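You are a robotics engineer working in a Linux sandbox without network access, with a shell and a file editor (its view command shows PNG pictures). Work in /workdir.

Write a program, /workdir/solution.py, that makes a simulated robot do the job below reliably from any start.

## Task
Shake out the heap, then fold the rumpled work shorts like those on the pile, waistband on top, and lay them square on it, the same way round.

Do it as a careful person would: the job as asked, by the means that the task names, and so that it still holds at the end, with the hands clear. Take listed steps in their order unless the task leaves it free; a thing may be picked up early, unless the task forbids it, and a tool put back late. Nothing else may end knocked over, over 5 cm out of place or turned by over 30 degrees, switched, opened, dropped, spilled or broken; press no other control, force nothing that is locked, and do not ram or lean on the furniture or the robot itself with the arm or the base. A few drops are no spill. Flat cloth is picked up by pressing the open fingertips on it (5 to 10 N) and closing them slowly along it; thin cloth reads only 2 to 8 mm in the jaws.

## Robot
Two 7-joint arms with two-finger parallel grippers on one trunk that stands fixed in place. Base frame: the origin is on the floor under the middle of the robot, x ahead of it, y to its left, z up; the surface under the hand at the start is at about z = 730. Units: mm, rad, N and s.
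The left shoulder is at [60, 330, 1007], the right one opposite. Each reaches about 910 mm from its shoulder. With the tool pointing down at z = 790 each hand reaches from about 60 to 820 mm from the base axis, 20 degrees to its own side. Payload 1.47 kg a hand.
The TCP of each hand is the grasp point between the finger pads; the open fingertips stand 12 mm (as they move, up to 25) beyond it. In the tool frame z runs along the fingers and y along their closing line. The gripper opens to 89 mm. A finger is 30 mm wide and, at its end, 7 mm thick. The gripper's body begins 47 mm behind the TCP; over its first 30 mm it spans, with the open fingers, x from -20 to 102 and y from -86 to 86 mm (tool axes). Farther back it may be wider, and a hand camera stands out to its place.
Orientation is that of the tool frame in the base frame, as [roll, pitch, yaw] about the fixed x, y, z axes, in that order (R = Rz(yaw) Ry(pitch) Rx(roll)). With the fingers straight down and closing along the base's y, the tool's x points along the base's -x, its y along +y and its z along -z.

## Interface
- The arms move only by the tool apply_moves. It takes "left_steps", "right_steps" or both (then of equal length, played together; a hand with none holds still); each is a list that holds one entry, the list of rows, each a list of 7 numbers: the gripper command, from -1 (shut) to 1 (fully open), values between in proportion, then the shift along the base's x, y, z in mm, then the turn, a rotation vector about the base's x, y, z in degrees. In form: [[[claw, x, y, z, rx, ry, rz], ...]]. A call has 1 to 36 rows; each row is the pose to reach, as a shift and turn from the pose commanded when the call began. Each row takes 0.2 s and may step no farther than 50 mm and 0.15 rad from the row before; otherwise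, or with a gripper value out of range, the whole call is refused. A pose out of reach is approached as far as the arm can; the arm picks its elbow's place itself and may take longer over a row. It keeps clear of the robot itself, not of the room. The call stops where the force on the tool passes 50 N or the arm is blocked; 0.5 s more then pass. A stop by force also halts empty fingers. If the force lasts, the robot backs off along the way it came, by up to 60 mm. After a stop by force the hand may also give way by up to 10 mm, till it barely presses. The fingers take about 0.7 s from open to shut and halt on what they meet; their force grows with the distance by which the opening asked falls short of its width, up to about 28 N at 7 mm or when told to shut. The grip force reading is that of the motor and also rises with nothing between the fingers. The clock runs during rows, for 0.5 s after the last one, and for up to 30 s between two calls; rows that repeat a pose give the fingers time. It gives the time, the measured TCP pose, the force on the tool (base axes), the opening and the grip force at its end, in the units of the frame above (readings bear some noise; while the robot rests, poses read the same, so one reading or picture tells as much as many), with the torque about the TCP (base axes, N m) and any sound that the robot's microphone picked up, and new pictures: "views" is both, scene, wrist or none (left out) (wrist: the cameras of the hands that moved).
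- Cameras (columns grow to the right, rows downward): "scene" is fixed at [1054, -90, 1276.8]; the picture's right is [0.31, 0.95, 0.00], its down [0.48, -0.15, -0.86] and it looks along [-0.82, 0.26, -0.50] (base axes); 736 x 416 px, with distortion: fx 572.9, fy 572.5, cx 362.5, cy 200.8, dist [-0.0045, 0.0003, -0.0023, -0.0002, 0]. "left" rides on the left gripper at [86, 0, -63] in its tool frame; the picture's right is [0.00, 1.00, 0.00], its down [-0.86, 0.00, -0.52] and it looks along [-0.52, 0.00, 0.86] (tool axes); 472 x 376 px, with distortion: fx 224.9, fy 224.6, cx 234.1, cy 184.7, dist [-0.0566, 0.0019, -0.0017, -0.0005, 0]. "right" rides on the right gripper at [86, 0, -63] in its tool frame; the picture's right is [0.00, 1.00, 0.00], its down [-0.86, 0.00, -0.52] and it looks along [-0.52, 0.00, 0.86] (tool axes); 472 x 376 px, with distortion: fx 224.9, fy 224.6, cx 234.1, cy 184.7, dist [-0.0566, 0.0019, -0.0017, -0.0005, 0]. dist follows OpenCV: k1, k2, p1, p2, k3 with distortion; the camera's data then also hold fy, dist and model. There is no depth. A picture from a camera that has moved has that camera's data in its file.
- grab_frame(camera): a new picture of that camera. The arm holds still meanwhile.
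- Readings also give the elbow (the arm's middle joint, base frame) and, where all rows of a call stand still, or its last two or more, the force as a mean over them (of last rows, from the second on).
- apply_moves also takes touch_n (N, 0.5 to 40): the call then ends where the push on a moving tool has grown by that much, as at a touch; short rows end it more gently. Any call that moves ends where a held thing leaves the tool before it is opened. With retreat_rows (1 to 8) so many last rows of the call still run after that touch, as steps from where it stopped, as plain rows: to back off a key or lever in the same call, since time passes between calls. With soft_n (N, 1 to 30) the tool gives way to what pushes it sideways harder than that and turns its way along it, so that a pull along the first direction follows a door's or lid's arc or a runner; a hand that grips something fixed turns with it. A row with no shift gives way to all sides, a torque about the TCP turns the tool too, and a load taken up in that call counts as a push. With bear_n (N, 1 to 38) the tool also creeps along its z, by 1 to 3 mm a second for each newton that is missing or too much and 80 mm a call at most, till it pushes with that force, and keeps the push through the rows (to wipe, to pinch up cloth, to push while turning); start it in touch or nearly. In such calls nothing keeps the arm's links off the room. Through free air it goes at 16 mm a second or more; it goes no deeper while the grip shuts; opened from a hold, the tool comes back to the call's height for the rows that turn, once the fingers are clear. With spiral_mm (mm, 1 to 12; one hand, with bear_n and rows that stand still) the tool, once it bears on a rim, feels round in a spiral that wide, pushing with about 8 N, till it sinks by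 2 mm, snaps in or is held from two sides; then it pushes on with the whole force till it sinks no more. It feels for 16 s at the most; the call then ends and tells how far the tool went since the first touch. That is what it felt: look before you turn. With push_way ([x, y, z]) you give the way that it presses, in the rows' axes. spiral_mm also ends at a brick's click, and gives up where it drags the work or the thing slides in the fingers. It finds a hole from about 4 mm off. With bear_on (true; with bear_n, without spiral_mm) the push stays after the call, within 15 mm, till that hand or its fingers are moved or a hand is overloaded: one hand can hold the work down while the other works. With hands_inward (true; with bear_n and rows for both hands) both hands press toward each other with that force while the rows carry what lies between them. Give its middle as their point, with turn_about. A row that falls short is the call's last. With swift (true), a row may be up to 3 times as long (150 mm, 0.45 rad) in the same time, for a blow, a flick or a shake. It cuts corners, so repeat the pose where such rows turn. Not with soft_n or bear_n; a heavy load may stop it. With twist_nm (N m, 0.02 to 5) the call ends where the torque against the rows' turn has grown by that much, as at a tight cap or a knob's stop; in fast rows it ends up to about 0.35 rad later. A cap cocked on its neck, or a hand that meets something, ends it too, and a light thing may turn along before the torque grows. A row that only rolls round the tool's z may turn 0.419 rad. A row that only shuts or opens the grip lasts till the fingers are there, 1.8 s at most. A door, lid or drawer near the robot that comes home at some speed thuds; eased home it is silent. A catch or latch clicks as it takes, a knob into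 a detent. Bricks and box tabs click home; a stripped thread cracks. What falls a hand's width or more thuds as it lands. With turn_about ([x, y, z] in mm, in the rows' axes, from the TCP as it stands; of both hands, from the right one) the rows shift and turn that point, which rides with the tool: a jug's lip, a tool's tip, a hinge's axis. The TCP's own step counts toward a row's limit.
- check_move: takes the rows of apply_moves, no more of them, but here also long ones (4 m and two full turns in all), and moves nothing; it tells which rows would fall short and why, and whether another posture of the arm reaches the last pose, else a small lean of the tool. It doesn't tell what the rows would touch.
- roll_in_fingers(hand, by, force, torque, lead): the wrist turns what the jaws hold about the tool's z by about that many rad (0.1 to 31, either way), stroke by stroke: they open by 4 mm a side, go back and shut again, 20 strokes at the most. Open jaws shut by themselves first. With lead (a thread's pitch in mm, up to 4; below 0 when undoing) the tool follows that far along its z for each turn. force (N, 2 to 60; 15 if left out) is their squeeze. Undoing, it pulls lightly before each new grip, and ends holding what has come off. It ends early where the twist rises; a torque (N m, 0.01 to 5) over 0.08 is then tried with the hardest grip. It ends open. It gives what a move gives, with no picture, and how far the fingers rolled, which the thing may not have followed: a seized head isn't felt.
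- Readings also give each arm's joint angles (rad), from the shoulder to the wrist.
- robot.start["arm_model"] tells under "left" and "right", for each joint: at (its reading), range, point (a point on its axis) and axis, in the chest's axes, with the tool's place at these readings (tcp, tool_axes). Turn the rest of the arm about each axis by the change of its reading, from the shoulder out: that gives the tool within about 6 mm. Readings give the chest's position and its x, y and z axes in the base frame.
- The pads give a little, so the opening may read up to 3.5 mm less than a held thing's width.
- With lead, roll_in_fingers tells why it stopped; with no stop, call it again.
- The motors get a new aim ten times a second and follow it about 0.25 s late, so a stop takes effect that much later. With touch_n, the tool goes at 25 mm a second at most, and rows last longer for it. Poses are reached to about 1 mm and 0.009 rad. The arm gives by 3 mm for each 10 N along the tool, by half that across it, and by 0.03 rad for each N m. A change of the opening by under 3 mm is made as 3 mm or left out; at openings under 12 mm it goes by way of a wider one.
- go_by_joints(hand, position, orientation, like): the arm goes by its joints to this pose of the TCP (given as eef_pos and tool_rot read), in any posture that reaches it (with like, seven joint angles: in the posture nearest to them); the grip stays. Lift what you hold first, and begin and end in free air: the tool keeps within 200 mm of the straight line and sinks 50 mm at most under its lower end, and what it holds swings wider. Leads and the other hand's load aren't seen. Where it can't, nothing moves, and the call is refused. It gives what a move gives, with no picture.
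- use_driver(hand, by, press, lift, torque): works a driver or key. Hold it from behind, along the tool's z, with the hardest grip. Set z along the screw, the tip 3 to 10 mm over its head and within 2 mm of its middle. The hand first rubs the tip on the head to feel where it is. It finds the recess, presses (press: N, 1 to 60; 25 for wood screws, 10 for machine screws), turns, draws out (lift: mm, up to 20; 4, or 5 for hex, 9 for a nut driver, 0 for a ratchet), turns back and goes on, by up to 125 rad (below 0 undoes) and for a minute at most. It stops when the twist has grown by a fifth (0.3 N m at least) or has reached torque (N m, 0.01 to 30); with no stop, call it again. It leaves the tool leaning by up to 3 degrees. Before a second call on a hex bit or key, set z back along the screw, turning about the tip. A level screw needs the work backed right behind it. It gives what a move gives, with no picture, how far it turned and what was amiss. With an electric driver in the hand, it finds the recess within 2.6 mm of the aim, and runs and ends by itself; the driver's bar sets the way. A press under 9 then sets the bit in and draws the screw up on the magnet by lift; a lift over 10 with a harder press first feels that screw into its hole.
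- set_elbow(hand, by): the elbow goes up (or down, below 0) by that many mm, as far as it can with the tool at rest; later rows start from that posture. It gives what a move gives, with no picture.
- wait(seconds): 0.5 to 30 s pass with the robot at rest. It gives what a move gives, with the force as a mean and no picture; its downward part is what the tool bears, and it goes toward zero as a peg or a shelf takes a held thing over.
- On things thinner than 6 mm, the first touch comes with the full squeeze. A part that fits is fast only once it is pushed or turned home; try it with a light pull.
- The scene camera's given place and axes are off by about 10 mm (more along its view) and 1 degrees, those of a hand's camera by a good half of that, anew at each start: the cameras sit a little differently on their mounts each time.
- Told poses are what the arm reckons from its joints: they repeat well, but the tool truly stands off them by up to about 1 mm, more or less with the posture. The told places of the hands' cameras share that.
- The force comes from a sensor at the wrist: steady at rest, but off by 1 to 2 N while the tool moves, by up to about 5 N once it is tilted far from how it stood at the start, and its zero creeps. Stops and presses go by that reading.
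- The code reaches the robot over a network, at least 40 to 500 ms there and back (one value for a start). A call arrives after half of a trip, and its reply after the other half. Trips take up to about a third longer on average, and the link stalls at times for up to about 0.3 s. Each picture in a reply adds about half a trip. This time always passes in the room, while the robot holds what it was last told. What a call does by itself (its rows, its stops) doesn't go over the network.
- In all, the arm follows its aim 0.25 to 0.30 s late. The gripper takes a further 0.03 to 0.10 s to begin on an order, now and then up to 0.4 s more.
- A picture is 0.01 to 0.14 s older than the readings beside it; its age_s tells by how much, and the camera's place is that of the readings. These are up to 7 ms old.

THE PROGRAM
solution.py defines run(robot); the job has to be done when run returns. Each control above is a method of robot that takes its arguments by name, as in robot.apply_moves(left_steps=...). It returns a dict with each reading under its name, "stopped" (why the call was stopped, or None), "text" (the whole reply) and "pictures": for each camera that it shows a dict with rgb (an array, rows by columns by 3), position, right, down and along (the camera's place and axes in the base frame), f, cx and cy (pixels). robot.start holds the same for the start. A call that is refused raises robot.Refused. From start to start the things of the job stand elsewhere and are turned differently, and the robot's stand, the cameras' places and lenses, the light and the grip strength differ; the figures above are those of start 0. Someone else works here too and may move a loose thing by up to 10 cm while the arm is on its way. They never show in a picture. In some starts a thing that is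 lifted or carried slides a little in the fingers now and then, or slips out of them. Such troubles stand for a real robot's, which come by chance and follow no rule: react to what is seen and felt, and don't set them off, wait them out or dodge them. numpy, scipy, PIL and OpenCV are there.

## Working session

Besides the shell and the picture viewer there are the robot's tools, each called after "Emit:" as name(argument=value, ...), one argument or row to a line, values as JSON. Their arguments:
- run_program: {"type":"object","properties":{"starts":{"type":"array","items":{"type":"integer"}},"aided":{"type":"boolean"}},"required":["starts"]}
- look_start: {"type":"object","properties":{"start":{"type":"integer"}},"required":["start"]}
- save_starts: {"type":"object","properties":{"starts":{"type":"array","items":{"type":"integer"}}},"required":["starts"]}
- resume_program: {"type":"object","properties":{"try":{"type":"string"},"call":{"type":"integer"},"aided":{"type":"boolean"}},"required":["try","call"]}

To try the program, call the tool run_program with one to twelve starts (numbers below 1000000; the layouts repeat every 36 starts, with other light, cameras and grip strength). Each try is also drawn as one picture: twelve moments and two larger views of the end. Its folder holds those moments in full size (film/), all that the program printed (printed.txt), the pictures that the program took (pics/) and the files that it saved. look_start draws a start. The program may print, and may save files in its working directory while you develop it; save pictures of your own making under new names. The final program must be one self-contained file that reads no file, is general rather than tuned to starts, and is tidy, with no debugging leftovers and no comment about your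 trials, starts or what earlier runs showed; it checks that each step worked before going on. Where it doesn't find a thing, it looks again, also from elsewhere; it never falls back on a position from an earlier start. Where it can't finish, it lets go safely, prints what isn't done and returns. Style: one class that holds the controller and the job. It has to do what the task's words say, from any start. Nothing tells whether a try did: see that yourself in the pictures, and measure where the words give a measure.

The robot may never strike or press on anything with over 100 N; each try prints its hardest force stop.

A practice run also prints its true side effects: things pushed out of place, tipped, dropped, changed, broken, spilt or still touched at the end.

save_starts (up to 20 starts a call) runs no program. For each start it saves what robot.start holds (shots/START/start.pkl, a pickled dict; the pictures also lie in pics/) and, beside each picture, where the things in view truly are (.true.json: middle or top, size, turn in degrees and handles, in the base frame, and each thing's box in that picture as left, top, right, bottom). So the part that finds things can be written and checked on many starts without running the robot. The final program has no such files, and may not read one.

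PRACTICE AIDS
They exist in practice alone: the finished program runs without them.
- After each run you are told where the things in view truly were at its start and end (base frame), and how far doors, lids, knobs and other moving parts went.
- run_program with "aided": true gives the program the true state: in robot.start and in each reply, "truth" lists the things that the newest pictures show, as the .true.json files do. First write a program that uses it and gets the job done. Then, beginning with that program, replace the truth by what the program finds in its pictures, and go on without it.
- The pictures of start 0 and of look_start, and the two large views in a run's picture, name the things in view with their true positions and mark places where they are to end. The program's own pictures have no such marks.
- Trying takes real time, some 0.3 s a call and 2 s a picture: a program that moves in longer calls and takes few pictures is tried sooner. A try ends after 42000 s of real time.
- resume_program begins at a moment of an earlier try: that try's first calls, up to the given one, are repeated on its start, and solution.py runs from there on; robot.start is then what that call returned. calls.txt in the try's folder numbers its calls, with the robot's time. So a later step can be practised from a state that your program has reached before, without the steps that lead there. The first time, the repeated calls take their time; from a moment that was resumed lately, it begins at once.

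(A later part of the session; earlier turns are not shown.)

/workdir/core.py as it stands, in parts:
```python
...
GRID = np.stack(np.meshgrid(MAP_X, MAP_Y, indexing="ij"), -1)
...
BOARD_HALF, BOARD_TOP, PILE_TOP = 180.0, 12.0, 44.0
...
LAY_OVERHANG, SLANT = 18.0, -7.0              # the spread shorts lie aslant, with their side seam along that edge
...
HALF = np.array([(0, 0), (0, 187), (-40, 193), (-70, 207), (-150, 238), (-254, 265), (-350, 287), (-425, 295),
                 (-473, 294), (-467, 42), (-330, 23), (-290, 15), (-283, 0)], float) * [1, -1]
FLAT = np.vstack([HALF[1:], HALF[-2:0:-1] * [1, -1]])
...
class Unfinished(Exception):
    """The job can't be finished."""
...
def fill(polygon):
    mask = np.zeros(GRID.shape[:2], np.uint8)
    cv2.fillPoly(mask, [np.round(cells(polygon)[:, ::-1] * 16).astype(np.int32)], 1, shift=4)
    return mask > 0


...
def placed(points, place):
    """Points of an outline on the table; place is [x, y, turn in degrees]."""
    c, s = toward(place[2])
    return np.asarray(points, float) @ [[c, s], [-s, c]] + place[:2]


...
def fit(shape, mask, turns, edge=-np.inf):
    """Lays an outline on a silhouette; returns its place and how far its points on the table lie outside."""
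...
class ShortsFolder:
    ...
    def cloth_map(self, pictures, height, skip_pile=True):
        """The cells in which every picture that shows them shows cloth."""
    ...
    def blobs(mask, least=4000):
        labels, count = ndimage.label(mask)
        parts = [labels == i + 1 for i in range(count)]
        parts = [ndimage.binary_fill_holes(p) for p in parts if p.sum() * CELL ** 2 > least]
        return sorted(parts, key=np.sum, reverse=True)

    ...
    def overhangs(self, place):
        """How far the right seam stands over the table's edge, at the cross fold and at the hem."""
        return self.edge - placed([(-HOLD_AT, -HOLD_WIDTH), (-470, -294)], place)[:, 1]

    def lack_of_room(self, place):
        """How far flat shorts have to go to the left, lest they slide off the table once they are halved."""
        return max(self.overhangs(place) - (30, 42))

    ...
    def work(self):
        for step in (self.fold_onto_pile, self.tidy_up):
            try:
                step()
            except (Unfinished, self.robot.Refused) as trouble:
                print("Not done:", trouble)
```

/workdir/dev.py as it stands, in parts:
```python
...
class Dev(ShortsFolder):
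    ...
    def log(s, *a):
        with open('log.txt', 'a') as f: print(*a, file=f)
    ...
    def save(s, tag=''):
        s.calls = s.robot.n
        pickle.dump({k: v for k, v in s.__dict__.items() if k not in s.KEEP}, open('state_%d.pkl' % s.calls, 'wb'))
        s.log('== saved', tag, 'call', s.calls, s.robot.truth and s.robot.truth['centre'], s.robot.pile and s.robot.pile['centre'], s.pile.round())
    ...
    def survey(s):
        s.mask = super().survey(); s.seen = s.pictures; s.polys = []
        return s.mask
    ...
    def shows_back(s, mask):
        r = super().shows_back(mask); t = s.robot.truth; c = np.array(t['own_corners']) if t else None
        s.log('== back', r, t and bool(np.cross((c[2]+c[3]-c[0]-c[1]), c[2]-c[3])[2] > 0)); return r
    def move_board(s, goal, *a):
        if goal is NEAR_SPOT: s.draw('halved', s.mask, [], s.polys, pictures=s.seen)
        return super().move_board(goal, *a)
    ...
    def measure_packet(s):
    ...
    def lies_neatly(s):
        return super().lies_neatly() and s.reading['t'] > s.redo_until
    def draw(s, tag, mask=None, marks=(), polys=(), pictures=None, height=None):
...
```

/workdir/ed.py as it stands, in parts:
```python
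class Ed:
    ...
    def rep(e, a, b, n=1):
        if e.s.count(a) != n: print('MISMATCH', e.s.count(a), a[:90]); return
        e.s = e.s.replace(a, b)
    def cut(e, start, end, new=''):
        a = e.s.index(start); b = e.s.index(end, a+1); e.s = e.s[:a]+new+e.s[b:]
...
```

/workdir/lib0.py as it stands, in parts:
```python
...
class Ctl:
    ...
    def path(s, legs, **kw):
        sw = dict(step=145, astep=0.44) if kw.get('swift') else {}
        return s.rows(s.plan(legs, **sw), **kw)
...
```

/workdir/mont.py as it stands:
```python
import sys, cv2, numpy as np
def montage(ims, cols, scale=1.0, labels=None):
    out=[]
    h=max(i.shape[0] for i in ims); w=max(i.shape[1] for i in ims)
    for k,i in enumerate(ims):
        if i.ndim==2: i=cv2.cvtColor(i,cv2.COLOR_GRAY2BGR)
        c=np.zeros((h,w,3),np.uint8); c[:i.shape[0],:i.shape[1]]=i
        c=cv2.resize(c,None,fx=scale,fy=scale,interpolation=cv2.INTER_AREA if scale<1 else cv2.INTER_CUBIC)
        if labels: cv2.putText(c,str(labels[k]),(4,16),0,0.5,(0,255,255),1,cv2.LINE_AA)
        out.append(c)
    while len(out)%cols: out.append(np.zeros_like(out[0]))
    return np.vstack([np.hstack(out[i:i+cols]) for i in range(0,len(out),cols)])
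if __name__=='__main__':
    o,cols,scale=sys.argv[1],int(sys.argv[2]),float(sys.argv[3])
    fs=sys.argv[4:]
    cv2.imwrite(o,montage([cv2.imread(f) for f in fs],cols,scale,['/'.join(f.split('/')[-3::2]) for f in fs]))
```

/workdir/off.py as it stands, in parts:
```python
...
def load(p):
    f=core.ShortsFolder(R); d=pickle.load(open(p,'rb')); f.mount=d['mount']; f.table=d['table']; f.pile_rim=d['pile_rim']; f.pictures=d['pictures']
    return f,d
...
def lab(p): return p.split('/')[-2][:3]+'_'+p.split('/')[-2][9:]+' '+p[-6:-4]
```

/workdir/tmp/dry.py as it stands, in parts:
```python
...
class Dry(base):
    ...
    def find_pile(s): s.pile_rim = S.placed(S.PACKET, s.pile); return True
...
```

```bash
cd /workdir; sed -n 800,1160p core.py
```

```text
        first = np.linalg.norm((poses["left"] - poses["right"])[:2])
        gap, middle = min(first - 10, widest), (poses["left"] + poses["right"])[:2] / 2
        stations = []
        for part in (0.0, 0.33, 0.67, 1.0):
            half = toward(90 - swing * (1 - part)) * (first - 10 + (gap - first + 10) * part) / 2
            centre = middle + (np.array([560, 180]) - middle) * part
            stations.append({h: ([*(centre + side * half), self.table + 170 + 430 * part],
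                                 poses[h][3] + (yaws[h] - poses[h][3]) * part) for h, side in SIDES})
        self.carry(*stations)
        if gap < widest - 5:
            self.move({h: self.shifted(h, [0, side * (widest - gap) / 2, 0]) for h, side in SIDES}, touch_n=2.5)
            self.move({h: self.shifted(h, [0, -3 * side, 0]) for h, side in SIDES})
        self.shake(HANDS)
        return self.pose["left"][1] - self.pose["right"][1]

    def abreast(self, x, y, height, gap):
        return {h: ([x, y + side * gap / 2, self.table + height], None) for h, side in SIDES}

    def lay_toward_robot(self, gap):
        """Draws what hangs from both hands over the table, so that its lower end lies far from the robot."""
        room = min(self.free_width(), self.edge + 600) - self.edge
        y = self.edge + room / 2 + 10
        far = min(y + 60, 60 + gap / 2)
        self.carry(*(self.abreast(*station) for station in (
            (790, far, 560, gap), (815, far, 410, gap), (660, (y + far) / 2, 390, gap), (300, y, 45, min(gap, room - 70)))))
        self.let_go(HANDS)

    def lay_flat(self, gap, outs, aside):
        """Draws shorts that hang by the waist over the table: hems near, the right seam just over its edge."""
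        middle = self.edge + HOLD_WIDTH - LAY_OVERHANG - 5 + aside
        yaws = {h: np.clip(self.pose[h][3] + SLANT, -135, 135) for h in HANDS}

        def corners(x):
            y = middle + (x - 483) * np.tan(np.radians(SLANT))
            return {h: (x, y) + side * gap / 2 * toward(90 + SLANT) for h, side in SIDES}
        self.carry(*({h: ([*point, self.table + height], yaws[h]) for h, point in corners(x).items()}
                     for x, height in ((215, 560), (220, 425), (380, 395), (690, 75))))
        self.touch_down(corners(712), {h: toward(heading(out) + SLANT) for h, out in outs.items()})

    def touch_down(self, points, outs):
        """Brings the pinched corners down to these points and lets go of them."""
        self.holding = set()
        poses = {h: self.stance(h, points[h], self.pose[h][3], 45, self.table + 6, turns=[0])[0] for h in HANDS}
        if all(pose is not None for pose in poses.values()) and self.move(poses, step=25):
            self.smooth_out(outs)
        else:
            self.let_go(HANDS)

    def hold_by_waist(self, mask):
        """Takes the shorts by their waistband and lays them flat. Returns False if it is not at hand."""
        edge, inward, whole = self.waistband(mask)
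        length, distance = 0 if edge is None else np.linalg.norm(edge[-1] - edge[0]), distance_to(mask)
        whole = whole and length > 345
        if length < 280 or not whole and self.history[-1] == "band":
            return False
        way = (edge[-1] - edge[0]) / length
        if whole:
            other = edge[::-1], True
        elif distance(edge[0] + 357 * way + 15 * inward)[0] < -6:
            other = np.vstack([edge[:86], edge[0] + 372 * way])[::-1], True
        else:
            other = edge[:-12][:72][::-1], False
        grips = []
        for end, corner in ((edge, True), other):
            along = unit(end[20] - end[3])
            deeper = unit(inward - (inward @ along) * along)
            point = end[0] + (26 * along + 26 * deeper if corner else 40 * deeper)
            if not self.on_table(point) or distance(point)[0] > -8:
                return False
            grips.append((point, -unit(deeper + corner * along), corner))
        options = [(*self.plan_pair([left[0], right[0]], [heading(left[1]) + 90, heading(right[1]) + 90]),
                    dict(left=left, right=right)) for left, right in (grips, grips[::-1])]
        _, poses, swing, grips = min(options, key=lambda option: option[0])
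        if poses is None:
            return False
        self.history.append("waist" if whole else "band")
        if self.pinch(poses, {h: grips[h][1] for h in HANDS}, 45):
            slants = {h: 45 * side * grips[h][2] for h, side in SIDES}
            gap = self.lift_pair(poses, swing, 375, {h: slants[h] - 90 for h in HANDS})
            self.lay_flat(gap, {h: toward(slants[h]) for h in HANDS}, np.sign(sum(slants.values())) * (172 - gap / 2))
        return True

    def hold_by_tips(self, mask):
        """Takes the shorts by two corners far apart, spreads and shakes them. Returns False if none will do."""
        grips, pairs = self.tip_grips(mask), []
        just_held = [any(np.linalg.norm(grip[0] - point) < 100 for point in self.released) for grip in grips]
        for i, a in enumerate(grips):
            for j, b in enumerate(grips[:i]):
                length = way_through(mask, a[0], b[0])
                fresh = just_held[i] + just_held[j] < (1 if self.history[-1] in ("waist", "band") else 2)
                if length > 400 and np.linalg.norm(a[0] - b[0]) > 200 and fresh:
                    pairs.append((length + 0.5 * (min(a[2], 100) + min(b[2], 100)), a, b))
        for _, a, b in sorted(pairs, key=lambda pair: -pair[0])[:3]:
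            _, poses, swing = min((self.plan_pair([left[0], right[0]], [left[1], right[1]])
                                   for left, right in ((a, b), (b, a))), key=lambda plan: plan[0])
            if poses:
                self.history.append("tips")
                if self.pinch(poses):
                    self.lay_toward_robot(self.lift_pair(poses, swing, 570))
                return True
        return False

    def spread(self, mask, smooth):
        """Takes the shorts one step nearer to lying flat; a hold that has just left them creased is not repeated."""
        if self.has_room() and self.history[-1] != "begun":
            if (smooth or self.history[-1] != "waist") and self.hold_by_waist(mask):
                return
            if self.history[-1] in ("one", "tips", "band", "waist") and self.history[-3:] != ["tips"] * 3 \
                    and self.hold_by_tips(mask):
                return
        self.history.append("one")
        self.hang_by_one(mask)

    # ---- Folding ----

    @staticmethod
    def sides_at(mask, place, s):
        """How far the silhouette reaches to the right and to the left of the centre line, s from the waist."""
        across = np.arange(-380, 380, 1.0)
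        inside = across[distance_to(mask)(placed(np.c_[np.full(len(across), -s), across], place)) < 0]
        return (inside.min(), inside.max()) if len(inside) else (0.0, 0.0)

    def lies_flat(self, mask):
        """The shorts' place if they lie flat with their hems near; else None."""
        place, misfit = fit(FLAT, mask, [SLANT], self.edge)
        limit = min(13 + 3 * self.history.count("waist"), 24)
        return place if np.percentile(abs(misfit), 90) < limit else None

    def overhangs(self, place):
        """How far the right seam stands over the table's edge, at the cross fold and at the hem."""
        return self.edge - placed([(-HOLD_AT, -HOLD_WIDTH), (-470, -294)], place)[:, 1]

    def lack_of_room(self, place):
        """How far flat shorts have to go to the left, lest they slide off the table once they are halved."""
        return max(self.overhangs(place) - (30, 42))

    def lies_halved(self, mask):
        """The shorts' place if one leg lies on the other; else None."""
        place, misfit = fit(HALF, mask, [SLANT], self.edge)
        return place if np.percentile(abs(misfit), 90) < 24 and abs(place[2] - SLANT) < 14 else None

    def fold_in_half(self, mask, place):
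        """Lays the left leg on the right one. Returns True if the hands kept their hold."""
        left, poses, start, end, outs = toward(place[2] + 90), {}, {}, {}, {}
        drag = max(self.lack_of_room(place), 0) * left
        for hand, s, inset, short in (("left", 100, 22, (0, 0)), ("right", 425, 17, (4, 26))):
            rim = [np.array([-at, self.sides_at(mask, place, at)[1]]) for at in (s - 20, s, s + 20)]
            along = unit(rim[0] - rim[2])
            out = np.array([-along[1], along[0]])
            point = rim[1] - inset * out
            start[hand], end[hand] = placed(point, place) + drag, placed(point * [1, -1] + short, place) + drag
            outs[hand] = placed(out, [0, 0, place[2]])
            yaw = heading(outs[hand]) - 90 * (hand == "left")
            poses[hand] = self.stance(hand, start[hand], yaw, 30, self.table)[0]
        if any(pose is None for pose in poses.values()):
            return False
        if not self.pinch({h: pose - np.r_[drag, np.zeros(5)] for h, pose in poses.items()}, outs, 40):
            return False
        self.holding, legs = set(), []
        # A thick pleat makes the leg curl under the fingers, and that length unrolls when they open.
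        pleat = self.reading["right_width"] + 0.035 * self.reading["right_finger_force"]
        end["right"] = end["right"] + np.interp(pleat, (3.2, 4.2), (0, 30)) * left
        if np.linalg.norm(drag) > 3:
            self.move({h: self.shifted(h, np.r_[drag, -12]) for h in HANDS}, step=12)
        for part, rise in ((0.06, 0.25), (0.25, 0.6), (0.5, 0.78), (0.75, 0.6), (0.94, 0.25), (1, 0)):
            legs.append({})
            for h in HANDS:
                tip = np.r_[start[h] + (end[h] - start[h]) * part,
                            self.table + 12 + rise * np.linalg.norm(end[h] - start[h]) / 2]
                yaw = poses[h][3] + part * wrap(2 * (place[2] - poses[h][3]), 180)
                lean = self.at(h, tip + (0, 0, 24), yaw, way=toward(yaw) if h == "left" else None)[4:6]
                legs[-1][h] = self.tipped(tip, yaw, lean)
        held = self.move(*legs[:4], step=40)
        held = self.move(*legs[4:], step=25) and held and self.holds(*HANDS)
        wipes = dict(left=42, right=15)
        self.move(dict({h: self.shifted(h, grip=-0.1) for h in HANDS}, rows=3), {"rows": 2},
                  dict({h: self.shifted(h, np.r_[-wipes[h] * left, 4], -0.1) for h in HANDS}, rows=3),
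                  {h: self.shifted(h, np.r_[-(wipes[h] + 15) * left, 60], -0.1) for h in HANDS})
        self.released = []
        return held

    def grip_overhang(self, point, turn):
        """Takes the seams that stand over the table's edge from the side. Returns the fingertips' place, or None."""
        left = toward(turn + 90)

        def beside(back, height, grip):
            pose = self.tipped([*(point - back * left), self.table + height], turn, 85 * left)
            return {"right": np.r_[pose[:6], grip]}
        if not self.move(beside(80, 170, OPEN), beside(80, -8, OPEN), beside(12, -8, OPEN)):
            return None
        for _ in range(3):
            self.move(beside(-19, -8, OPEN), touch_n=8)
            self.move(dict(beside(-13, 2, 0.4), rows=2), beside(-4, 8, 0.26), beside(0, 5, -0.4), beside(0, 4, SHUT),
                      {"rows": 2})
            if self.reading["right_width"] < 14:
                return point
            point = point - 5 * left      # the jaws have the table's top
            self.move(dict(right=self.shifted("right", grip=OPEN), rows=3), beside(12, -8, OPEN))
        return None

    def take_at_fold(self, mask, place):
        """Grips all layers at either end of the cross fold. Returns the gap between the fingertips, or None."""
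        left = toward(place[2] + 90)
        fold = placed([-HOLD_AT, self.sides_at(mask, place, HOLD_AT - 20)[1]], place)
        pose = self.stance("left", fold - INSET * left, place[2], 0, self.table + 4, turns=[0])[0]
        right = placed([-HOLD_AT, self.sides_at(mask, place, HOLD_AT)[0]], place)
        pull = self.edge - OVERHANG - min(right[1], fold[1] - HOLD_WIDTH + 10)
        if pose is None or not self.pinch({"left": pose}, {"left": left}, INSET + 20, press=8):
            return None
        self.holding = set()
        self.move(*({"left": pose + np.r_[way * left, 6, np.zeros(4)]} for way in (0, pull)), step=12)
        seam = self.grip_overhang(fold - left * (fold[1] - self.edge + 9) / left[1], place[2])
        if seam is None or not self.holds(*HANDS):
            self.let_go(HANDS)
            return None
        self.holding = set(HANDS)
        return np.linalg.norm(fold - seam) + pull - INSET

    def drape_on_pile(self, gap):
        """Lets both ends hang from the cross fold and draws them onto the pile, the legs underneath."""
        turn = heading(self.pose["right"][4:6]) - 90
        yaw = self.pose["left"][3] - turn
        here = (self.pose["left"][:3] + 24 * self.rotation(self.pose["left"])[:, 2])[:2]

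        def hold(point, angle, height, low=0.0):
            left = toward(angle + 90)
            return {"left": self.tipped([*point, height], yaw + angle, 10 * (1 - low) * toward(angle)),
                    "right": self.tipped([*(point - (gap - 1) * left), height], angle, (85 - 25 * low) * left)}

        def over(u, height, low=0.0):
            v = HAND_V[0] + low * (HAND_V[1] - HAND_V[0])
            return hold(placed([u, v], self.pile), self.pile[2], self.table + PILE_TOP + height, low)
        if not self.move(hold(here, turn, self.table + 40), hold(here, turn, self.table + 370), step=35):
            raise Slipped
        self.shake(HANDS, 60)
        if not (self.move(over(200, 280), {"rows": 3})
                and self.move(over(200, 212), over(110, 200), over(10, 115, 0.4), step=20)):
            raise Slipped
        self.holding = set()
        for _ in range(2):
            if self.move(over(-75, 40, 0.9), over(END_U, 15, 1), step=15):
                break
        out = {h: np.r_[side * toward(self.pile[2] + 90), 0] for h, side in SIDES}
        self.move(dict({h: self.shifted(h, (0, 0, 4), -0.6) for h in HANDS}, rows=3), {"rows": 2})
        self.move({h: self.shifted(h, 50 * out[h]) for h in HANDS}, step=15)
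        self.move({h: self.shifted(h, 10 * out[h] + (0, 0, 50)) for h in HANDS},
                  {h: self.at(h, self.pose[h][:3] + 70 * out[h] + (0, 0, 220)) for h in HANDS})
        self.move({"right": self.rest_pose("right")})

    def measure_packet(self):
        """How far cloth reaches beyond the pile's near, right, far and left edge, and how creased its top is."""
        parts = self.view_pile(PILE_TOP + 14)
        self.pile_shape = placed(smooth_rim(parts[0], 10) - self.pile[:2], [0, 0, -self.pile[2]])
        rim = placed(GRID[np.any(parts, 0)] - self.pile[:2], [0, 0, -self.pile[2]])
        beyond = np.r_[PACKET.min(0) - rim.min(0), rim.max(0) - PACKET.max(0)]
        shade = np.log(self.top_view(self.pictures[0], self.table + PILE_TOP + 20)[0].mean(2) + 5)
        creases = ndimage.gaussian_filter(shade, 2) - ndimage.gaussian_filter(shade, 7)
        return beyond, creases[fill(placed([(-95, 0), (60, 0), (60, 115), (-95, 115)], self.pile))].std()

    def lies_neatly(self):
        """Whether the shorts lie smooth and square on the pile; the first attempts are judged more strictly."""
        beyond, creases = self.measure_packet()
        limit = min(14 + 3 * self.history.count("take"), 23)
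        return (beyond - (3, 6, 0, 0)).max() < limit and creases < 0.04

    def lift_off_pile(self):
        """Takes the badly laid shorts off the pile again."""
        self.history.append("one")
        self.make_room()
        for spot, opening in (((85, 45), 40), ((-40, 30), 40), ((-40, 30), 55)):
            pose = self.stance("left", placed(spot, self.pile), self.pile[2], 90, self.table + PILE_TOP + 14)[0]
            if pose is not None and self.pinch({"left": pose}, opening=opening, press=5):
                self.pile_shape = PACKET
                self.carry({"left": ([*pose[:2], self.table + 480], None)})
                self.shake_and_draw_out()
                self.find_pile()
                return
        raise Unfinished("the shorts lie on the pile, but not neatly")

    # ---- The job ----

    def advance(self):
        """Looks at the shorts and takes the next step. Returns True once they lie neatly on the pile."""
        mask = self.survey()
        if mask is None:
            if "take" not in self.history[-2:]:
                raise Unfinished("the shorts are not to be seen on the table")
            self.lift_off_pile()
            return False
        if not self.history:
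            self.feel_table(mask)
            self.history.append("begun")
        last, place = self.history[-1], None
        if last in ("halved", "take") and "halved" in self.history[-3:]:
            halved = self.lies_halved(mask)
            if halved is not None:
                return self.lay_on_pile(mask, halved)
        if last in ("waist", "band", "missed") and self.history[-3:] != ["missed"] * 3:
            place = self.lies_flat(mask)
        if place is not None and -38 < self.lack_of_room(place) < 30 and abs(place[2] - SLANT) < 6:
            self.history.append("halved" if self.fold_in_half(mask, place) else "missed")
        elif not self.make_room(mask):
            self.spread(mask, place is not None)
        return False

    def lay_on_pile(self, mask, place):
        """Brings the pile within reach of both hands, then folds the halved shorts across onto it."""
        self.check_pile()
        if np.linalg.norm((self.pile - NEAR_SPOT)[:2]) > 40:
            if not self.move_board(NEAR_SPOT, 15, mask) and np.linalg.norm((self.pile - NEAR_SPOT)[:2]) > 40:
                self.history.append("missed")
            return False
        self.rest()
        self.history.append("take")
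        gap = self.take_at_fold(mask, place)
        if gap is None:
            return False
        self.drape_on_pile(gap)
        if self.lies_neatly():
            return True
        if self.reading["t"] > PATIENCE - 450:
            raise Unfinished("the shorts lie on the pile, but not neatly")
        self.lift_off_pile()
        return False

    def fold_onto_pile(self):
        self.get_bearings()
        for _ in range(ROUNDS):
            if self.reading["t"] > PATIENCE:
                break
            try:
                if self.advance():
                    return
            except Slipped:
                self.history.append("missed")
                self.put_down()
        raise Unfinished("the shorts could not be folded neatly")

    def tidy_up(self):
        """Lets go, slides the board back to its place and takes the hands away."""
        if any(pose[6] < OPEN or pose[2] < self.table + 150 for pose in self.pose.values()):
            self.put_down()
        self.rest()
        if self.home is not None:
            self.move_board(self.home, 18)
            self.rest()
            if np.linalg.norm((self.pile - self.home)[:2]) > 40 or abs(self.pile[2] - self.home[2]) > 20:
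                raise Unfinished("the board is not back in its place")

    def work(self):
        for step in (self.fold_onto_pile, self.tidy_up):
            try:
                step()
            except (Unfinished, self.robot.Refused) as trouble:
                print("Not done:", trouble)
```

```bash
cd /workdir; cat dev.py exp.py off.py tmp/dry.py mk.sh ed.py
```

```text
import os, pickle, time, json
class Tap:
    def __init__(s, robot, owner):
        s.r = robot; s.start = robot.start; s.Refused = robot.Refused; s.n = 0; s.o = owner; s.truth = None; s.pile = None; s.t0 = time.time()
    def __getattr__(s, name):
        def call(**kw):
            t0 = time.time(); s.n += 1
            try: l = getattr(s.r, name)(**kw)
            except s.Refused as e:
                s.o.log('REFUSED', s.n, name, e); raise
            if name == 'check_move': return l
            for t in l.get('truth') or []:
                if t['name'] == 'blue work shorts': s.truth = t
                if t['name'].startswith('folded') and t['centre'][2] > 759: s.pile = t
            if 't' not in l: return l
            notes = [x[:170] for x in l['text'].split('\n') if (':' not in x[:26] and not x.startswith(('left joints', 'right joints'))) or 'sound' in x]
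            opts = {k: v for k, v in kw.items() if not k.endswith('_steps') and k not in ('views', 'like', 'position', 'orientation')}
            notes = [x for x in notes if not x.startswith('hardest')]
            s.o.log('#%d' % s.n, name[:5], opts or '', 't%.1f' % l['t'], 'r%.0f' % (time.time()-t0), *['%s%s F%s w%s/%.0f e%d q%s' % (h[0], np.round(l[h+'_eef_pos']).astype(int).tolist(), l[h+'_wrist_force'], l[h+'_width'], l[h+'_finger_force'], l[h+'_elbow'][1], np.round(np.array(l[h+'_joint angles'])[[2,4,6]], 1).tolist()) for h in HANDS if h+'_steps' in kw or kw.get('hand') == h], *notes)
            if any(t['name'] == 'blue work shorts' for t in l.get('truth') or []): s.o.log('   true', s.o.brief())
            return l
        return call

class Dev(ShortsFolder):
    KEEP = ('robot', 'reading')
    def __init__(s, robot, state=None):
        s.k = 0
        tap = Tap(robot, s)
        if state is None: super().__init__(tap)
        else:
            s.__dict__.update(pickle.load(open(state, 'rb'))); s.robot = tap; s.reading = robot.start; tap.n = s.calls
    def log(s, *a):
        with open('log.txt', 'a') as f: print(*a, file=f)
    def note(s, *a):
        s.log('==', *a); print(*a, flush=True)
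    def save(s, tag=''):
        s.calls = s.robot.n
        pickle.dump({k: v for k, v in s.__dict__.items() if k not in s.KEEP}, open('state_%d.pkl' % s.calls, 'wb'))
        s.log('== saved', tag, 'call', s.calls, s.robot.truth and s.robot.truth['centre'], s.robot.pile and s.robot.pile['centre'], s.pile.round())
    film = None; mask = None; drapes = 0; limit = 330; redo_until = 0
    def play(s, rows, **o):
        if s.film and o.get('views') == 'none' and 'bear_n' not in o: o['views'] = s.film
        return super().play(rows, **o)
    def filmed(s, kind, f, *a):
        s.film = kind
        try: return f(*a)
        finally: s.film = None
    def advance(s):
        if s.reading['t'] > s.limit and s.history[-1] not in ('halved', 'take', 'waist'):
            s.survey(); s.draw('end', s.mask); raise Unfinished('time')
        s.save(' '.join(s.history[-3:]))
        return super().advance()
    def survey(s):
        s.mask = super().survey(); s.seen = s.pictures; s.polys = []
        return s.mask
    def waistband(s, mask):
        r = super().waistband(mask)
        if r[0] is not None: s.polys.append(r[0]); s.log('== band', round(np.linalg.norm(r[0][-1]-r[0][0])), r[2])
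        return r
    def pinch(s, poses, *a, **k):
        tag = s.history[-1] if not s.stage else s.stage
        s.draw(tag, s.mask, [p[:2] for p in poses.values()], s.polys, pictures=s.seen); s.log('==', tag, [np.round(p).astype(int).tolist() for p in poses.values()])
        ok = super().pinch(poses, *a, **k)
        if not ok: s.log('== pinch failed')
        return ok
    stage = None
    def brief(s):
        t = s.robot.truth
        return t and (np.round(t['own_corners']+[t['neck']]).astype(int).tolist(), t['top_z'], t['lies_open'])
    def lies_flat(s, mask):
        place, m = fit(FLAT, mask, [SLANT], s.edge); r = super().lies_flat(mask); s.polys.append(placed(FLAT, place))
        s.log('== flat fit', place.round(1).tolist(), s.overhangs(place).round(), np.percentile(abs(m), [50, 90, 100]).round(1), r is not None, s.brief()); return r
    def lies_halved(s, mask):
        place, m = fit(HALF, mask, [SLANT], s.edge); r = super().lies_halved(mask); s.polys.append(placed(HALF, place))
        s.log('== half fit', place.round(1), np.percentile(abs(m), [50, 90, 100]).round(1), r is not None, s.brief()); return r
    def lift_pair(s, *a):
        g = super().lift_pair(*a); s.log('== gap', round(g)); return g
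    def fold_in_half(s, *a):
        s.stage = 'fold'
        try: return s.filmed('scene', super().fold_in_half, *a)
        finally: s.stage = None
    def drape_on_pile(s, *a):
        return s.filmed('both', super().drape_on_pile, *a)
    def shows_back(s, mask):
        r = super().shows_back(mask); t = s.robot.truth; c = np.array(t['own_corners']) if t else None
        s.log('== back', r, t and bool(np.cross((c[2]+c[3]-c[0]-c[1]), c[2]-c[3])[2] > 0)); return r
    def move_board(s, goal, *a):
        if goal is NEAR_SPOT: s.draw('halved', s.mask, [], s.polys, pictures=s.seen)
        return super().move_board(goal, *a)
    def take_at_fold(s, mask, place):
        s.log('== sides', s.sides_at(mask, place, HOLD_AT), 'overhangs', s.overhangs(place).round())
        g = s.filmed('both', super().take_at_fold, mask, place); s.log('== took', g, s.reading['left_width'], s.reading['right_width']); return g
    tidy = True
    def tidy_up(s):
        if s.tidy: super().tidy_up()
    def put_down(s):
        s.log('== put down', s.holding); return super().put_down()
    def measure_packet(s):
        beyond, waist = super().measure_packet(); pile = s.pile; s.drapes += 1
        s.draw('final', None, [], [placed(PACKET, pile)], height=s.table+50)
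        t = s.robot.truth; loc = lambda p: np.r_[placed(np.array(p[:2])-pile[:2], [0, 0, -pile[2]]), p[2]-774].round().astype(int).tolist()
        s.log('== final beyond', beyond.round(), 'waist', None if waist is None else waist[[0, -1]].round(), *(('top', t['top_z']-774, 'corners', [loc(p) for p in t['corners']], 'own', [loc(p) for p in t['own_corners']], 'neck', loc(t['neck'])) if t else ()))
        pictures = s.pictures; s.move({'left': s.rest_pose('left')})
        side = s.look(right=s.eye([*placed([0, -330], pile), s.table+230], pile[2]+80, 70*toward(pile[2]+80)))['right']
        cv2.imwrite('side_%d.png' % s.drapes, side['rgb'][..., ::-1]); s.move({'right': s.rest_pose('right')}); s.pictures = pictures
        s.save('draped')
        return beyond, waist
    def lies_neatly(s):
        return super().lies_neatly() and s.reading['t'] > s.redo_until
    def draw(s, tag, mask=None, marks=(), polys=(), pictures=None, height=None):
        pictures = pictures or s.pictures
        tot = np.zeros(GRID.shape[:2]+(3,)); W = np.zeros(GRID.shape[:2])
        for p in pictures:
            c, sh = s.top_view(p, height or s.table+6); w = sh*(1e-12+ndimage.distance_transform_edt(sh)**3); tot += c*w[..., None]; W += w
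        im = np.clip(tot/np.maximum(W, 1e-13)[..., None]*1.35, 0, 255).astype(np.uint8)
        px = lambda p: tuple(int(round(v)) for v in cells(p)[::-1])
        if mask is not None and mask.any():
            for p in outline(mask)[::4]: im[px(p)[::-1]] = (255, 255, 0)
        for poly in polys: cv2.polylines(im, [np.array([px(p) for p in poly])], True, (0, 255, 255), 1)
        t = s.robot.truth
        if t:
            for p, col in zip(t['own_corners']+[t['neck']], [(255, 0, 0), (255, 128, 0), (0, 255, 0), (0, 160, 0), (255, 255, 255)]): cv2.circle(im, px(p), 3, col, -1)
        for p in marks: cv2.drawMarker(im, px(p), (255, 0, 255), cv2.MARKER_TILTED_CROSS, 10, 2)
        s.k += 1
        im = np.ascontiguousarray(im[::-1, ::-1, ::-1])
        cv2.putText(im, '%s c%d %s' % (tag, s.robot.n, t['lies_open'] if t else ''), (im.shape[1]-330, im.shape[0]-6), 0, 0.5, (255, 255, 255), 1, cv2.LINE_AA)
        cv2.imwrite('top_%02d.png' % s.k, im)
        pickle.dump(dict(mask=mask, truth=t, pictures=pictures, mount=s.mount, table=s.table, pile_rim=s.pile_rim, tag=tag, pile=s.pile, held=s.released, history=s.history, true_pile=s.robot.pile), open('top_%02d.pkl' % s.k, 'wb'))

STARTS = [0, 16, 9, 17, 19, 23, 8, 10, 18, 15, 24, 27]
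def run(robot):
    global INSET, HAND_V, END_U, WIPE, TURNS, HOLD_AT, LAY_OVERHANG, SLANT
    n = STARTS.index(int(os.getcwd().split('start')[-1]))
    TURNS = 2 * (n % 2 == 0)
    LAY_OVERHANG, SLANT = ((20, -6), (6, -3))[n // 2 % 2]
    HOLD_AT, INSET, HAND_V, END_U = ((254, 26, 142, -110), (268, 34, 136, -118))[(n // 4 + n) % 2]
    WIPE = 42 if n % 3 == 0 else 15
    s = Dev(robot)
    s.log('== variant', TURNS, LAY_OVERHANG, SLANT, HOLD_AT, INSET, WIPE)
    s.work()
    print(' '.join(s.history), '| real', round(time.time()-s.robot.t0))
import sys,pickle,numpy as np,cv2,glob
sys.path.insert(0,'/workdir')
import core
from core import *
from mont import montage
st=pickle.load(open('/workdir/shots/0/start.pkl','rb'))
class R: start=st
def load(p):
    f=core.ShortsFolder(R); d=pickle.load(open(p,'rb')); f.mount=d['mount']; f.table=d['table']; f.pile_rim=d['pile_rim']; f.pictures=d['pictures']
    return f,d
def px(p): return tuple(int(round(v)) for v in (np.array(GRID.shape[:2])-1-cells(p))[::-1])
def lab(p): return p.split('/')[-2][:3]+'_'+p.split('/')[-2][9:]+' '+p[-6:-4]
"""dry run of solution.py on a kinematic fake robot with recorded survey pictures"""
import sys, os, pickle, glob, random, numpy as np
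from scipy.spatial.transform import Rotation as Rot
sys.path.insert(0, '/workdir'); os.makedirs('/tmp/dry_start1', exist_ok=True); os.chdir('/tmp/dry_start1')
import solution as S
st = pickle.load(open('/workdir/shots/0/start.pkl', 'rb'))
class Fake:
    class Refused(Exception): pass
    start = st
    def __init__(s, slip): s.r = dict(st, stopped=None, text=''); s.slip = slip; s.n = 0
    def apply_moves(s, views='none', **kw):
        r = dict(s.r, stopped=None, text=''); s.n += 1
        for h in S.HANDS:
            if h+'_steps' not in kw: continue
            rows = np.array(kw[h+'_steps'][0]); k = 3 if kw.get('swift') else 1
            assert 1 <= len(rows) <= 36 and abs(rows[:, 0]).max() <= 1
            d = np.linalg.norm(np.diff(np.vstack([[0, 0, 0], rows[:, 1:4]]), axis=0), axis=1).max()
            R = Rot.from_rotvec(np.vstack([[0, 0, 0], rows[:, 4:]]), degrees=True); a = (R[1:]*R[:-1].inv()).magnitude().max()
            assert d <= 50*k and a <= .15*k, (d, a)
            r[h+'_eef_pos'] = list(np.array(r[h+'_eef_pos'])+rows[-1, 1:4])
            r[h+'_tool_rot'] = list((R[-1]*Rot.from_euler('xyz', r[h+'_tool_rot'])).as_euler('xyz'))
            was = r[h+'_width']; r[h+'_width'] = 4. if rows[-1, 0] == -1 else (rows[-1, 0]+1)*44.5
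            if was == 4 and r[h+'_width'] == 4 and random.random() < s.slip: r[h+'_width'] = 0.; r['stopped'] = 'x'; r['text'] = 'stopped in row 1 (%s hand): the held thing left the tool' % h
            elif was == 0 and r[h+'_width'] == 4: r[h+'_width'] = 0.
            q = list(r[h+'_joint angles']); P = np.array(r[h+'_eef_pos']); yaw = s.owner.want[h]
            q[6] = np.radians(yaw-S.heading(P-s.owner.shoulder[h]))*(1 if h == 'left' else -1); q[2] = 0; r[h+'_joint angles'] = q
            if s.owner.stretch_of(h, np.r_[P, yaw, s.owner.lean[h], 0]) > 649: print('FAR', h, P.round(), s.owner.history[-1:])
        r['t'] += .2*len(rows)+.6; r['pictures'] = {h: dict(s.owner.pictures[0]) for h in S.HANDS} if s.owner.pictures else {}
        s.r = r; return r
base = getattr(S, 'Dev', S.ShortsFolder)
class Dry(base):
    limit = 1e9; redo_until = 0
    want = {}; lean = {}
    def play(s, rows, **o):
        for h, p in rows[-1].items(): s.want[h] = p[3]; s.lean[h] = p[4:6]
        return super().play(rows, **o)
    def get_bearings(s):
        d = s.data[0]; s.mount = d['mount']; s.pile = d['pile']; s.pile_rim = d['pile_rim']; s.home = s.pile.copy(); s.edge = -78.; s.pictures = d['pictures']
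    def survey(s):
        s.rest(); d = s.data[min(s.i, len(s.data)-1)]; s.i += 1; s.pictures = s.seen = d['pictures']; s.mask = d['mask']; s.polys = []; return d['mask']
    def find_pile(s): s.pile_rim = S.placed(S.PACKET, s.pile); return True
    def view_pile(s, middle, height): return S.fill(S.placed(S.PACKET, s.pile))
    def push_board(s, way, length, turn, mask):
        ok = super().push_board(way, length, turn, mask)
        if ok: s.pile = s.pile+np.r_[length*S.toward(s.pile[2]+way+turn/2), turn]; s.find_pile()
        return ok
    def save(s, tag=''): pass
for seed, (run, slip, redo) in enumerate([(sys.argv[1], 0, 0), (sys.argv[1], 0, 1e9), (sys.argv[1], .08, 0), (sys.argv[2], .03, 0)]):
    random.seed(seed); S.ROUNDS = 11
    f = Fake(slip); s = Dry(f); f.owner = s; s.i = 0; s.redo_until = redo
    s.data = [d for d in (pickle.load(open(p, 'rb')) for p in sorted(glob.glob('/workdir/runs/%s/top_*.pkl' % run))) if d['tag'] != 'final' and (d['tag'] != 'patted' or d['mask'] is not None)]
    for d in s.data:
        if d['mask'] is None:
            s.mount = d['mount']; s.pile_rim = d['pile_rim']; d['mask'] = s.blobs(s.cloth_map(d['pictures'], 736))[0]
    s.data.insert(1, s.data[1])
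    s.work(); print(s.history, f.n, round(f.r['t']))
cat core.py dev.py exp.py > solution.py; python3 -m py_compile solution.py; date
class Ed:
    def __init__(e, name): e.name = name; e.s = open(name).read()
    def rep(e, a, b, n=1):
        if e.s.count(a) != n: print('MISMATCH', e.s.count(a), a[:90]); return
        e.s = e.s.replace(a, b)
    def cut(e, start, end, new=''):
        a = e.s.index(start); b = e.s.index(end, a+1); e.s = e.s[:a]+new+e.s[b:]
    def save(e): open(e.name, 'w').write(e.s)
```

```bash
cd /workdir; cat > tmp/e1.py <<'E'
import sys; sys.path.insert(0,'/workdir')
from ed import Ed
e=Ed('dev.py')
e.cut("    def shows_back(s, mask):", "    def move_board(")
e.rep("""        if s.reading['t'] > s.limit and s.history[-1] not in ('halved', 'take', 'waist'):
            s.survey(); s.draw('end', s.mask); raise Unfinished('time')""",
"""        if s.reading['t'] > s.limit and s.history[-1] not in ('halved', 'take', 'waist'):
            s.survey(); s.draw('end', s.mask); raise Unfinished('time')""")
e.rep("beyond, waist = super().measure_packet()", "beyond, creases = super().measure_packet()")
e.rep("'waist', None if waist is None else waist[[0, -1]].round(),", "'creases', round(creases, 3),")
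e.rep("return beyond, waist", "return beyond, creases")
e.rep("pile_rim=s.pile_rim, ", "")
e.rep("""        return super().lies_neatly() and s.reading['t'] > s.redo_until""",
"""        ok = super().lies_neatly(); s.log('== neat', ok)
        if not ok and s.reading['t'] > s.redo_limit: raise Unfinished('not neat')
        return ok and s.reading['t'] > s.redo_until""")
e.rep("limit = 330; redo_until = 0", "limit = 330; redo_until = 0; redo_limit = 330")
e.save()
e=Ed('off.py')
e.rep("f.pile_rim=d['pile_rim']", "f.pile=d['pile']")
e.save()
e=Ed('tmp/dry.py')
e.rep(" s.pile_rim = d['pile_rim']; s.home", " s.home")
e.cut("    def find_pile(s):", "    def save(", """    def find_pile(s): pass
    def view_pile(s, height): return [S.fill(S.placed(S.PACKET, s.pile))]
""")
e.rep("s.pile_rim = d['pile_rim']; d['mask']", "s.pile = d['pile']; d['mask']")
e.rep("limit = 1e9; redo_until = 0", "limit = 1e9; redo_until = 0; redo_limit = 1e9")
e.save()
E
python3 tmp/e1.py
cat > exp.py <<'E'

STARTS = [0, 16, 9, 17, 19, 23, 8, 10, 18, 15, 24, 27]
def run(robot):
    s = Dev(robot)
    s.work()
    print(' '.join(s.history), '| real', round(time.time()-s.robot.t0))
E
sh mk.sh; python3 tmp/dry.py 025_start23 025_start18; cat tmp/bandeval.py
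```

```text
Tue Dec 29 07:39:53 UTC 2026
['begun', 'one', 'tips', 'tips', 'waist', 'halved', 'take'] 125 273
Not done: the shorts could not be folded neatly
['begun', 'one', 'tips', 'tips', 'waist', 'halved', 'take', 'one', 'tips', 'tips', 'tips', 'one'] 203 439
['begun', 'one', 'tips', 'tips', 'missed', 'waist', 'missed', 'halved', 'take'] 124 264
['begun', 'one', 'tips', 'tips', 'band', 'one', 'tips', 'tips', 'waist', 'halved', 'take'] 182 388
import sys; sys.path.insert(0,'/workdir')
from off import *
from multiprocessing import Pool
def one(p):
    try: f,d=load(p)
    except Exception as e: return None
    t=d.get('truth'); m=d.get('mask')
    if m is None or not t or 'own_corners' not in t or d['tag'] not in ('waist','band','turn','tips','one','end','pair'): return None
    c=np.array(t['own_corners'])[2:]; n=np.array(t['neck']); L=np.linalg.norm((c[0]-c[1])[:2])
    dist=distance_to(m)(np.vstack([c,n])[:,:2])
    e,inw,whole=f.waistband(m)
    if e is None: return (lab(p),d['tag'],round(L),dist.round().tolist(),None,None,None,None)
    err=min(np.abs([np.linalg.norm(e[0]-a[:2]),np.linalg.norm(e[-1]-b[:2])]).tolist() for a,b in (c,c[::-1]))
    return (lab(p),d['tag'],round(L),dist.round().tolist(),round(np.linalg.norm(e[-1]-e[0])),bool(whole),np.round(err).tolist(),None)
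if __name__=='__main__':
    ps=[p for r in sys.argv[1:] for p in sorted(glob.glob('runs/%s_*/top_*.pkl'%r))]
    with Pool(4) as P: R=[r for r in P.map(one,ps) if r]
    good=[r for r in R if r[5] and max(r[6])<25]
    print(len(R),'views;',len(good),'whole & right')
    for r in R:
        if r not in good and (r[2]>335 or (r[4] or 0)>270): print(*r[:7])
```

```bash
cd /workdir; time python3 tmp/bandeval.py 021 023 025 | head -70
```

```text
283 views; 105 whole & right
021_10 02 waist 330 [-46.0, -35.0, -5.0] 286 False [47.0, 50.0]
021_10 03 waist 310 [5.0, -47.0, 5.0] 336 False [7.0, 72.0]
021_10 04 waist 289 [1.0, -41.0, 4.0] 328 False [3.0, 72.0]
021_10 05 waist 274 [-4.0, -41.0, 4.0] 316 False [3.0, 72.0]
021_10 06 tips 267 [-5.0, -41.0, 4.0] 312 False [4.0, 72.0]
021_10 07 tips 336 [2.0, -72.0, -84.0] None None None
021_17 02 tips 378 [-70.0, 1.0, -59.0] None None None
021_17 15 waist 344 [-1.0, -10.0, 1.0] 346 False [13.0, 29.0]
021_18 02 tips 373 [-63.0, -4.0, -67.0] None None None
021_19 02 tips 360 [-39.0, -2.0, -47.0] None None None
021_19 03 waist 384 [2.0, -10.0, -9.0] 377 False [4.0, 14.0]
021_19 08 waist 255 [-67.0, -1.0, -59.0] 296 False [149.0, 167.0]
021_20 02 tips 367 [-58.0, -9.0, -61.0] None None None
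021_20 03 waist 379 [2.0, -9.0, 1.0] 381 False [4.0, 14.0]
021_20 04 waist 368 [0.0, -22.0, 1.0] 368 False [1.0, 8.0]
021_20 08 tips 353 [1.0, -4.0, -7.0] 264 False [3.0, 92.0]
021_20 09 tips 368 [0.0, 4.0, 1.0] 288 False [7.0, 86.0]
021_20 10 one 359 [-59.0, -1.0, -84.0] None None None
021_23 16 waist 328 [-19.0, -5.0, 0.0] 345 True [15.0, 37.0]
021_23 17 waist 328 [-18.0, -5.0, 0.0] 345 True [16.0, 37.0]
021_23 18 end 313 [-19.0, -7.0, 0.0] 314 False [41.0, 47.0]
021_25 02 tips 379 [-34.0, 1.0, -47.0] None None None
021_25 03 waist 381 [0.0, -16.0, 1.0] 337 False [3.0, 43.0]
021_25 04 waist 321 [-2.0, -23.0, 2.0] 337 True [28.0, 1.0]
021_25 06 waist 314 [-5.0, -15.0, 0.0] 340 False [5.0, 43.0]
021_25 07 tips 320 [-6.0, -4.0, 1.0] 337 False [6.0, 30.0]
021_8 05 tips 351 [-60.0, 3.0, -86.0] None None None
021_8 11 waist 345 [-9.0, -101.0, -59.0] 301 False [344.0, 385.0]
021_8 16 tips 348 [1.0, -100.0, -68.0] None None None
021_9 02 tips 377 [-52.0, -9.0, -51.0] None None None
023_10 02 tips 285 [-27.0, 1.0, -47.0] 389 False [6.0, 261.0]
023_10 03 turn 382 [6.0, -24.0, 2.0] 388 True [9.0, 29.0]
023_15 08 tips 358 [3.0, -7.0, -116.0] None None None
023_15 09 tips 354 [4.0, -9.0, -108.0] None None None
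023_15 10 end 357 [3.0, -7.0, -111.0] None None None
023_17 02 tips 373 [-77.0, -6.0, -31.0] None None None
023_17 06 tips 370 [2.0, -7.0, 0.0] None None None
023_17 10 tips 349 [1.0, -4.0, 3.0] 333 False [3.0, 26.0]
023_18 02 tips 344 [-58.0, -39.0, -74.0] None None None
023_19 02 tips 368 [-72.0, -15.0, -56.0] None None None
023_19 06 tips 368 [0.0, -9.0, 0.0] None None None
023_19 07 tips 368 [0.0, -9.0, 0.0] None None None
023_19 08 one 370 [-1.0, -12.0, -15.0] None None None
023_23 06 tips 353 [1.0, -13.0, -1.0] None None None
023_8 03 tips 258 [1.0, -39.0, 0.0] 308 False [3.0, 73.0]
023_9 02 tips 367 [-62.0, -9.0, -53.0] None None None
025_10 02 tips 357 [-67.0, -5.0, -44.0] None None None
025_15 03 band 323 [2.0, -36.0, 2.0] 340 False [5.0, 77.0]
025_15 04 band 304 [-5.0, -25.0, 2.0] 324 False [5.0, 39.0]
025_15 05 tips 282 [-9.0, -31.0, 2.0] 276 False [37.0, 35.0]
025_15 09 end 19 [-5.0, -15.0, 1.0] 398 False [469.0, 230.0]
025_17 02 tips 381 [-63.0, -9.0, -30.0] None None None
025_17 03 band 376 [2.0, -12.0, -1.0] 384 False [4.0, 15.0]
025_17 07 band 26 [1.0, -21.0, -34.0] 313 False [414.0, 199.0]
025_18 02 tips 374 [-59.0, -6.0, -55.0] None None None
025_18 03 band 381 [1.0, -24.0, 1.0] 377 False [5.0, 11.0]
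025_19 02 tips 374 [-76.0, -4.0, -37.0] None None None
025_19 03 band 358 [-1.0, -30.0, -4.0] 324 False [0.0, 35.0]
025_19 04 band 308 [-1.0, -31.0, 1.0] 332 False [1.0, 44.0]
025_19 05 tips 290 [-7.0, -35.0, -2.0] 329 False [6.0, 60.0]
025_19 07 waist 344 [-58.0, -31.0, -55.0] 360 True [67.0, 71.0]
025_24 06 band 273 [-1.0, -32.0, 2.0] 281 False [5.0, 74.0]
025_24 07 tips 260 [-5.0, -40.0, 1.0] 285 False [5.0, 78.0]
025_27 04 tips 355 [-57.0, -1.0, -81.0] None None None
025_9 02 tips 358 [-88.0, -3.0, -49.0] None None None
025_9 04 band 343 [-78.0, -80.0, -80.0] 372 False [92.0, 75.0]
real	0m24.003s
user	0m43.875s
sys	0m2.627s
```

```bash
cd /workdir; cat > tmp/fiteval.py <<'E'
import sys; sys.path.insert(0,'/workdir')
from off import *
for p in [p for r in sys.argv[1:] for p in sorted(glob.glob('runs/%s_*/top_*.pkl'%r))]:
    f,d=load(p); m=d['mask']; h=d['history']
    f.history=list(h)
    if m is None: 
        if d['tag']=='final':
            parts=f.blobs(f.cloth_map(f.pictures,f.table+PILE_TOP+14,skip_pile=False),30000)
            f.view_pile=lambda h: sorted(parts,key=lambda part:-GRID[part][:,1].mean())
            b,c=f.measure_packet(); print(lab(p),'FINAL',b.round(),round(c,3))
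        continue
    f.edge=-78.
    if d['tag']=='fold' or (len(h)>1 and h[-2]=='waist' and d['tag'] not in('halved','take')):
        pl,mi=fit(FLAT,m,[SLANT],f.edge); print(lab(p),d['tag'],'flat',pl.round(),np.percentile(abs(mi),[50,90]).round(1),f.overhangs(pl).round(),round(f.lack_of_room(pl)),d['truth'] and d['truth']['lies_open'])
    if d['tag'] in('halved','take') or (len(h)>1 and h[-2]=='halved'):
        pl,mi=fit(HALF,m,[SLANT],f.edge); print(lab(p),d['tag'],'HALF',pl.round(),np.percentile(abs(mi),[50,90]).round(1),f.overhangs(pl).round())
E
python3 tmp/fiteval.py 025
```

```text
025_0 05 fold flat [738. 140.  -7.] [2.5 7.4] [17. 17.] -13 0.94
025_0 06 halved HALF [742. 145.  -7.] [4.  9.7] [14. 16.]
025_0 07 take HALF [742. 146.  -6.] [3.9 9.8] [15. 17.]
025_0 08 FINAL [ -6. 264. 154.  -8.] 0.009
025_10 04 fold flat [735. 161.  -3.] [1.9 8.4] [17. 32.] -10 0.95
025_10 05 halved HALF [739. 148.  -6.] [3.9 9.8] [15. 19.]
025_10 06 take HALF [739. 148.  -6.] [ 3.9 10. ] [15. 19.]
025_10 07 FINAL [  5. -11.   9.  19.] 0.021
025_15 07 fold flat [741. 144.  -6.] [1.4 4.1] [18. 21.] -12 0.94
025_15 08 band HALF [744. 127.  -9.] [ 3.4 10. ] [22. 16.]
025_15 09 end HALF [744. 128.  -8.] [4.  7.9] [23. 18.]
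025_16 06 fold flat [742. 136.  -4.] [2.  5.4] [38. 50.] 8 0.91
025_16 07 halved HALF [724. 144.  -0.] [2.  8.8] [46. 72.]
025_16 08 take HALF [725. 143.  -0.] [2.1 8.6] [46. 71.]
025_16 09 FINAL [28. -9. 22. 49.] 0.025
025_17 05 fold flat [733. 164.  -3.] [1.5 4.3] [10. 23.] -19 0.96
025_17 06 one HALF [738. 144.  -7.] [ 4.1 12.8] [14. 14.]
025_18 08 fold flat [740. 137.  -6.] [1.5 3.8] [24. 26.] -6 0.94
025_18 09 halved HALF [731. 136.  -5.] [2.3 8.8] [29. 35.]
025_18 10 take HALF [731. 135.  -6.] [2.4 9. ] [29. 34.]
025_18 11 FINAL [11. -8.  4. 11.] 0.011
025_19 08 tips flat [787.  76. -14.] [ 32.9 104.3] [43. 15.] 13 0.57
025_19 09 end flat [721. 131.  -6.] [27.  89.8] [30. 34.] 0 0.66
025_23 04 fold flat [735. 134.  -6.] [1.1 3.4] [27. 29.] -3 0.94
025_23 05 halved HALF [744. 105.  -9.] [1.2 5.9] [40. 30.]
025_23 06 take HALF [744. 105.  -9.] [1.2 5.4] [40. 31.]
025_23 07 FINAL [ 9. -9.  5. 20.] 0.015
025_27 06 fold flat [729. 161.  -3.] [1.4 4. ] [15. 30.] -12 0.94
025_27 07 halved HALF [728. 149.  -4.] [2.6 7. ] [24. 37.]
025_27 08 take HALF [728. 149.  -4.] [2.7 6.6] [24. 37.]
025_27 09 FINAL [20.  0. 16. 21.] 0.012
```

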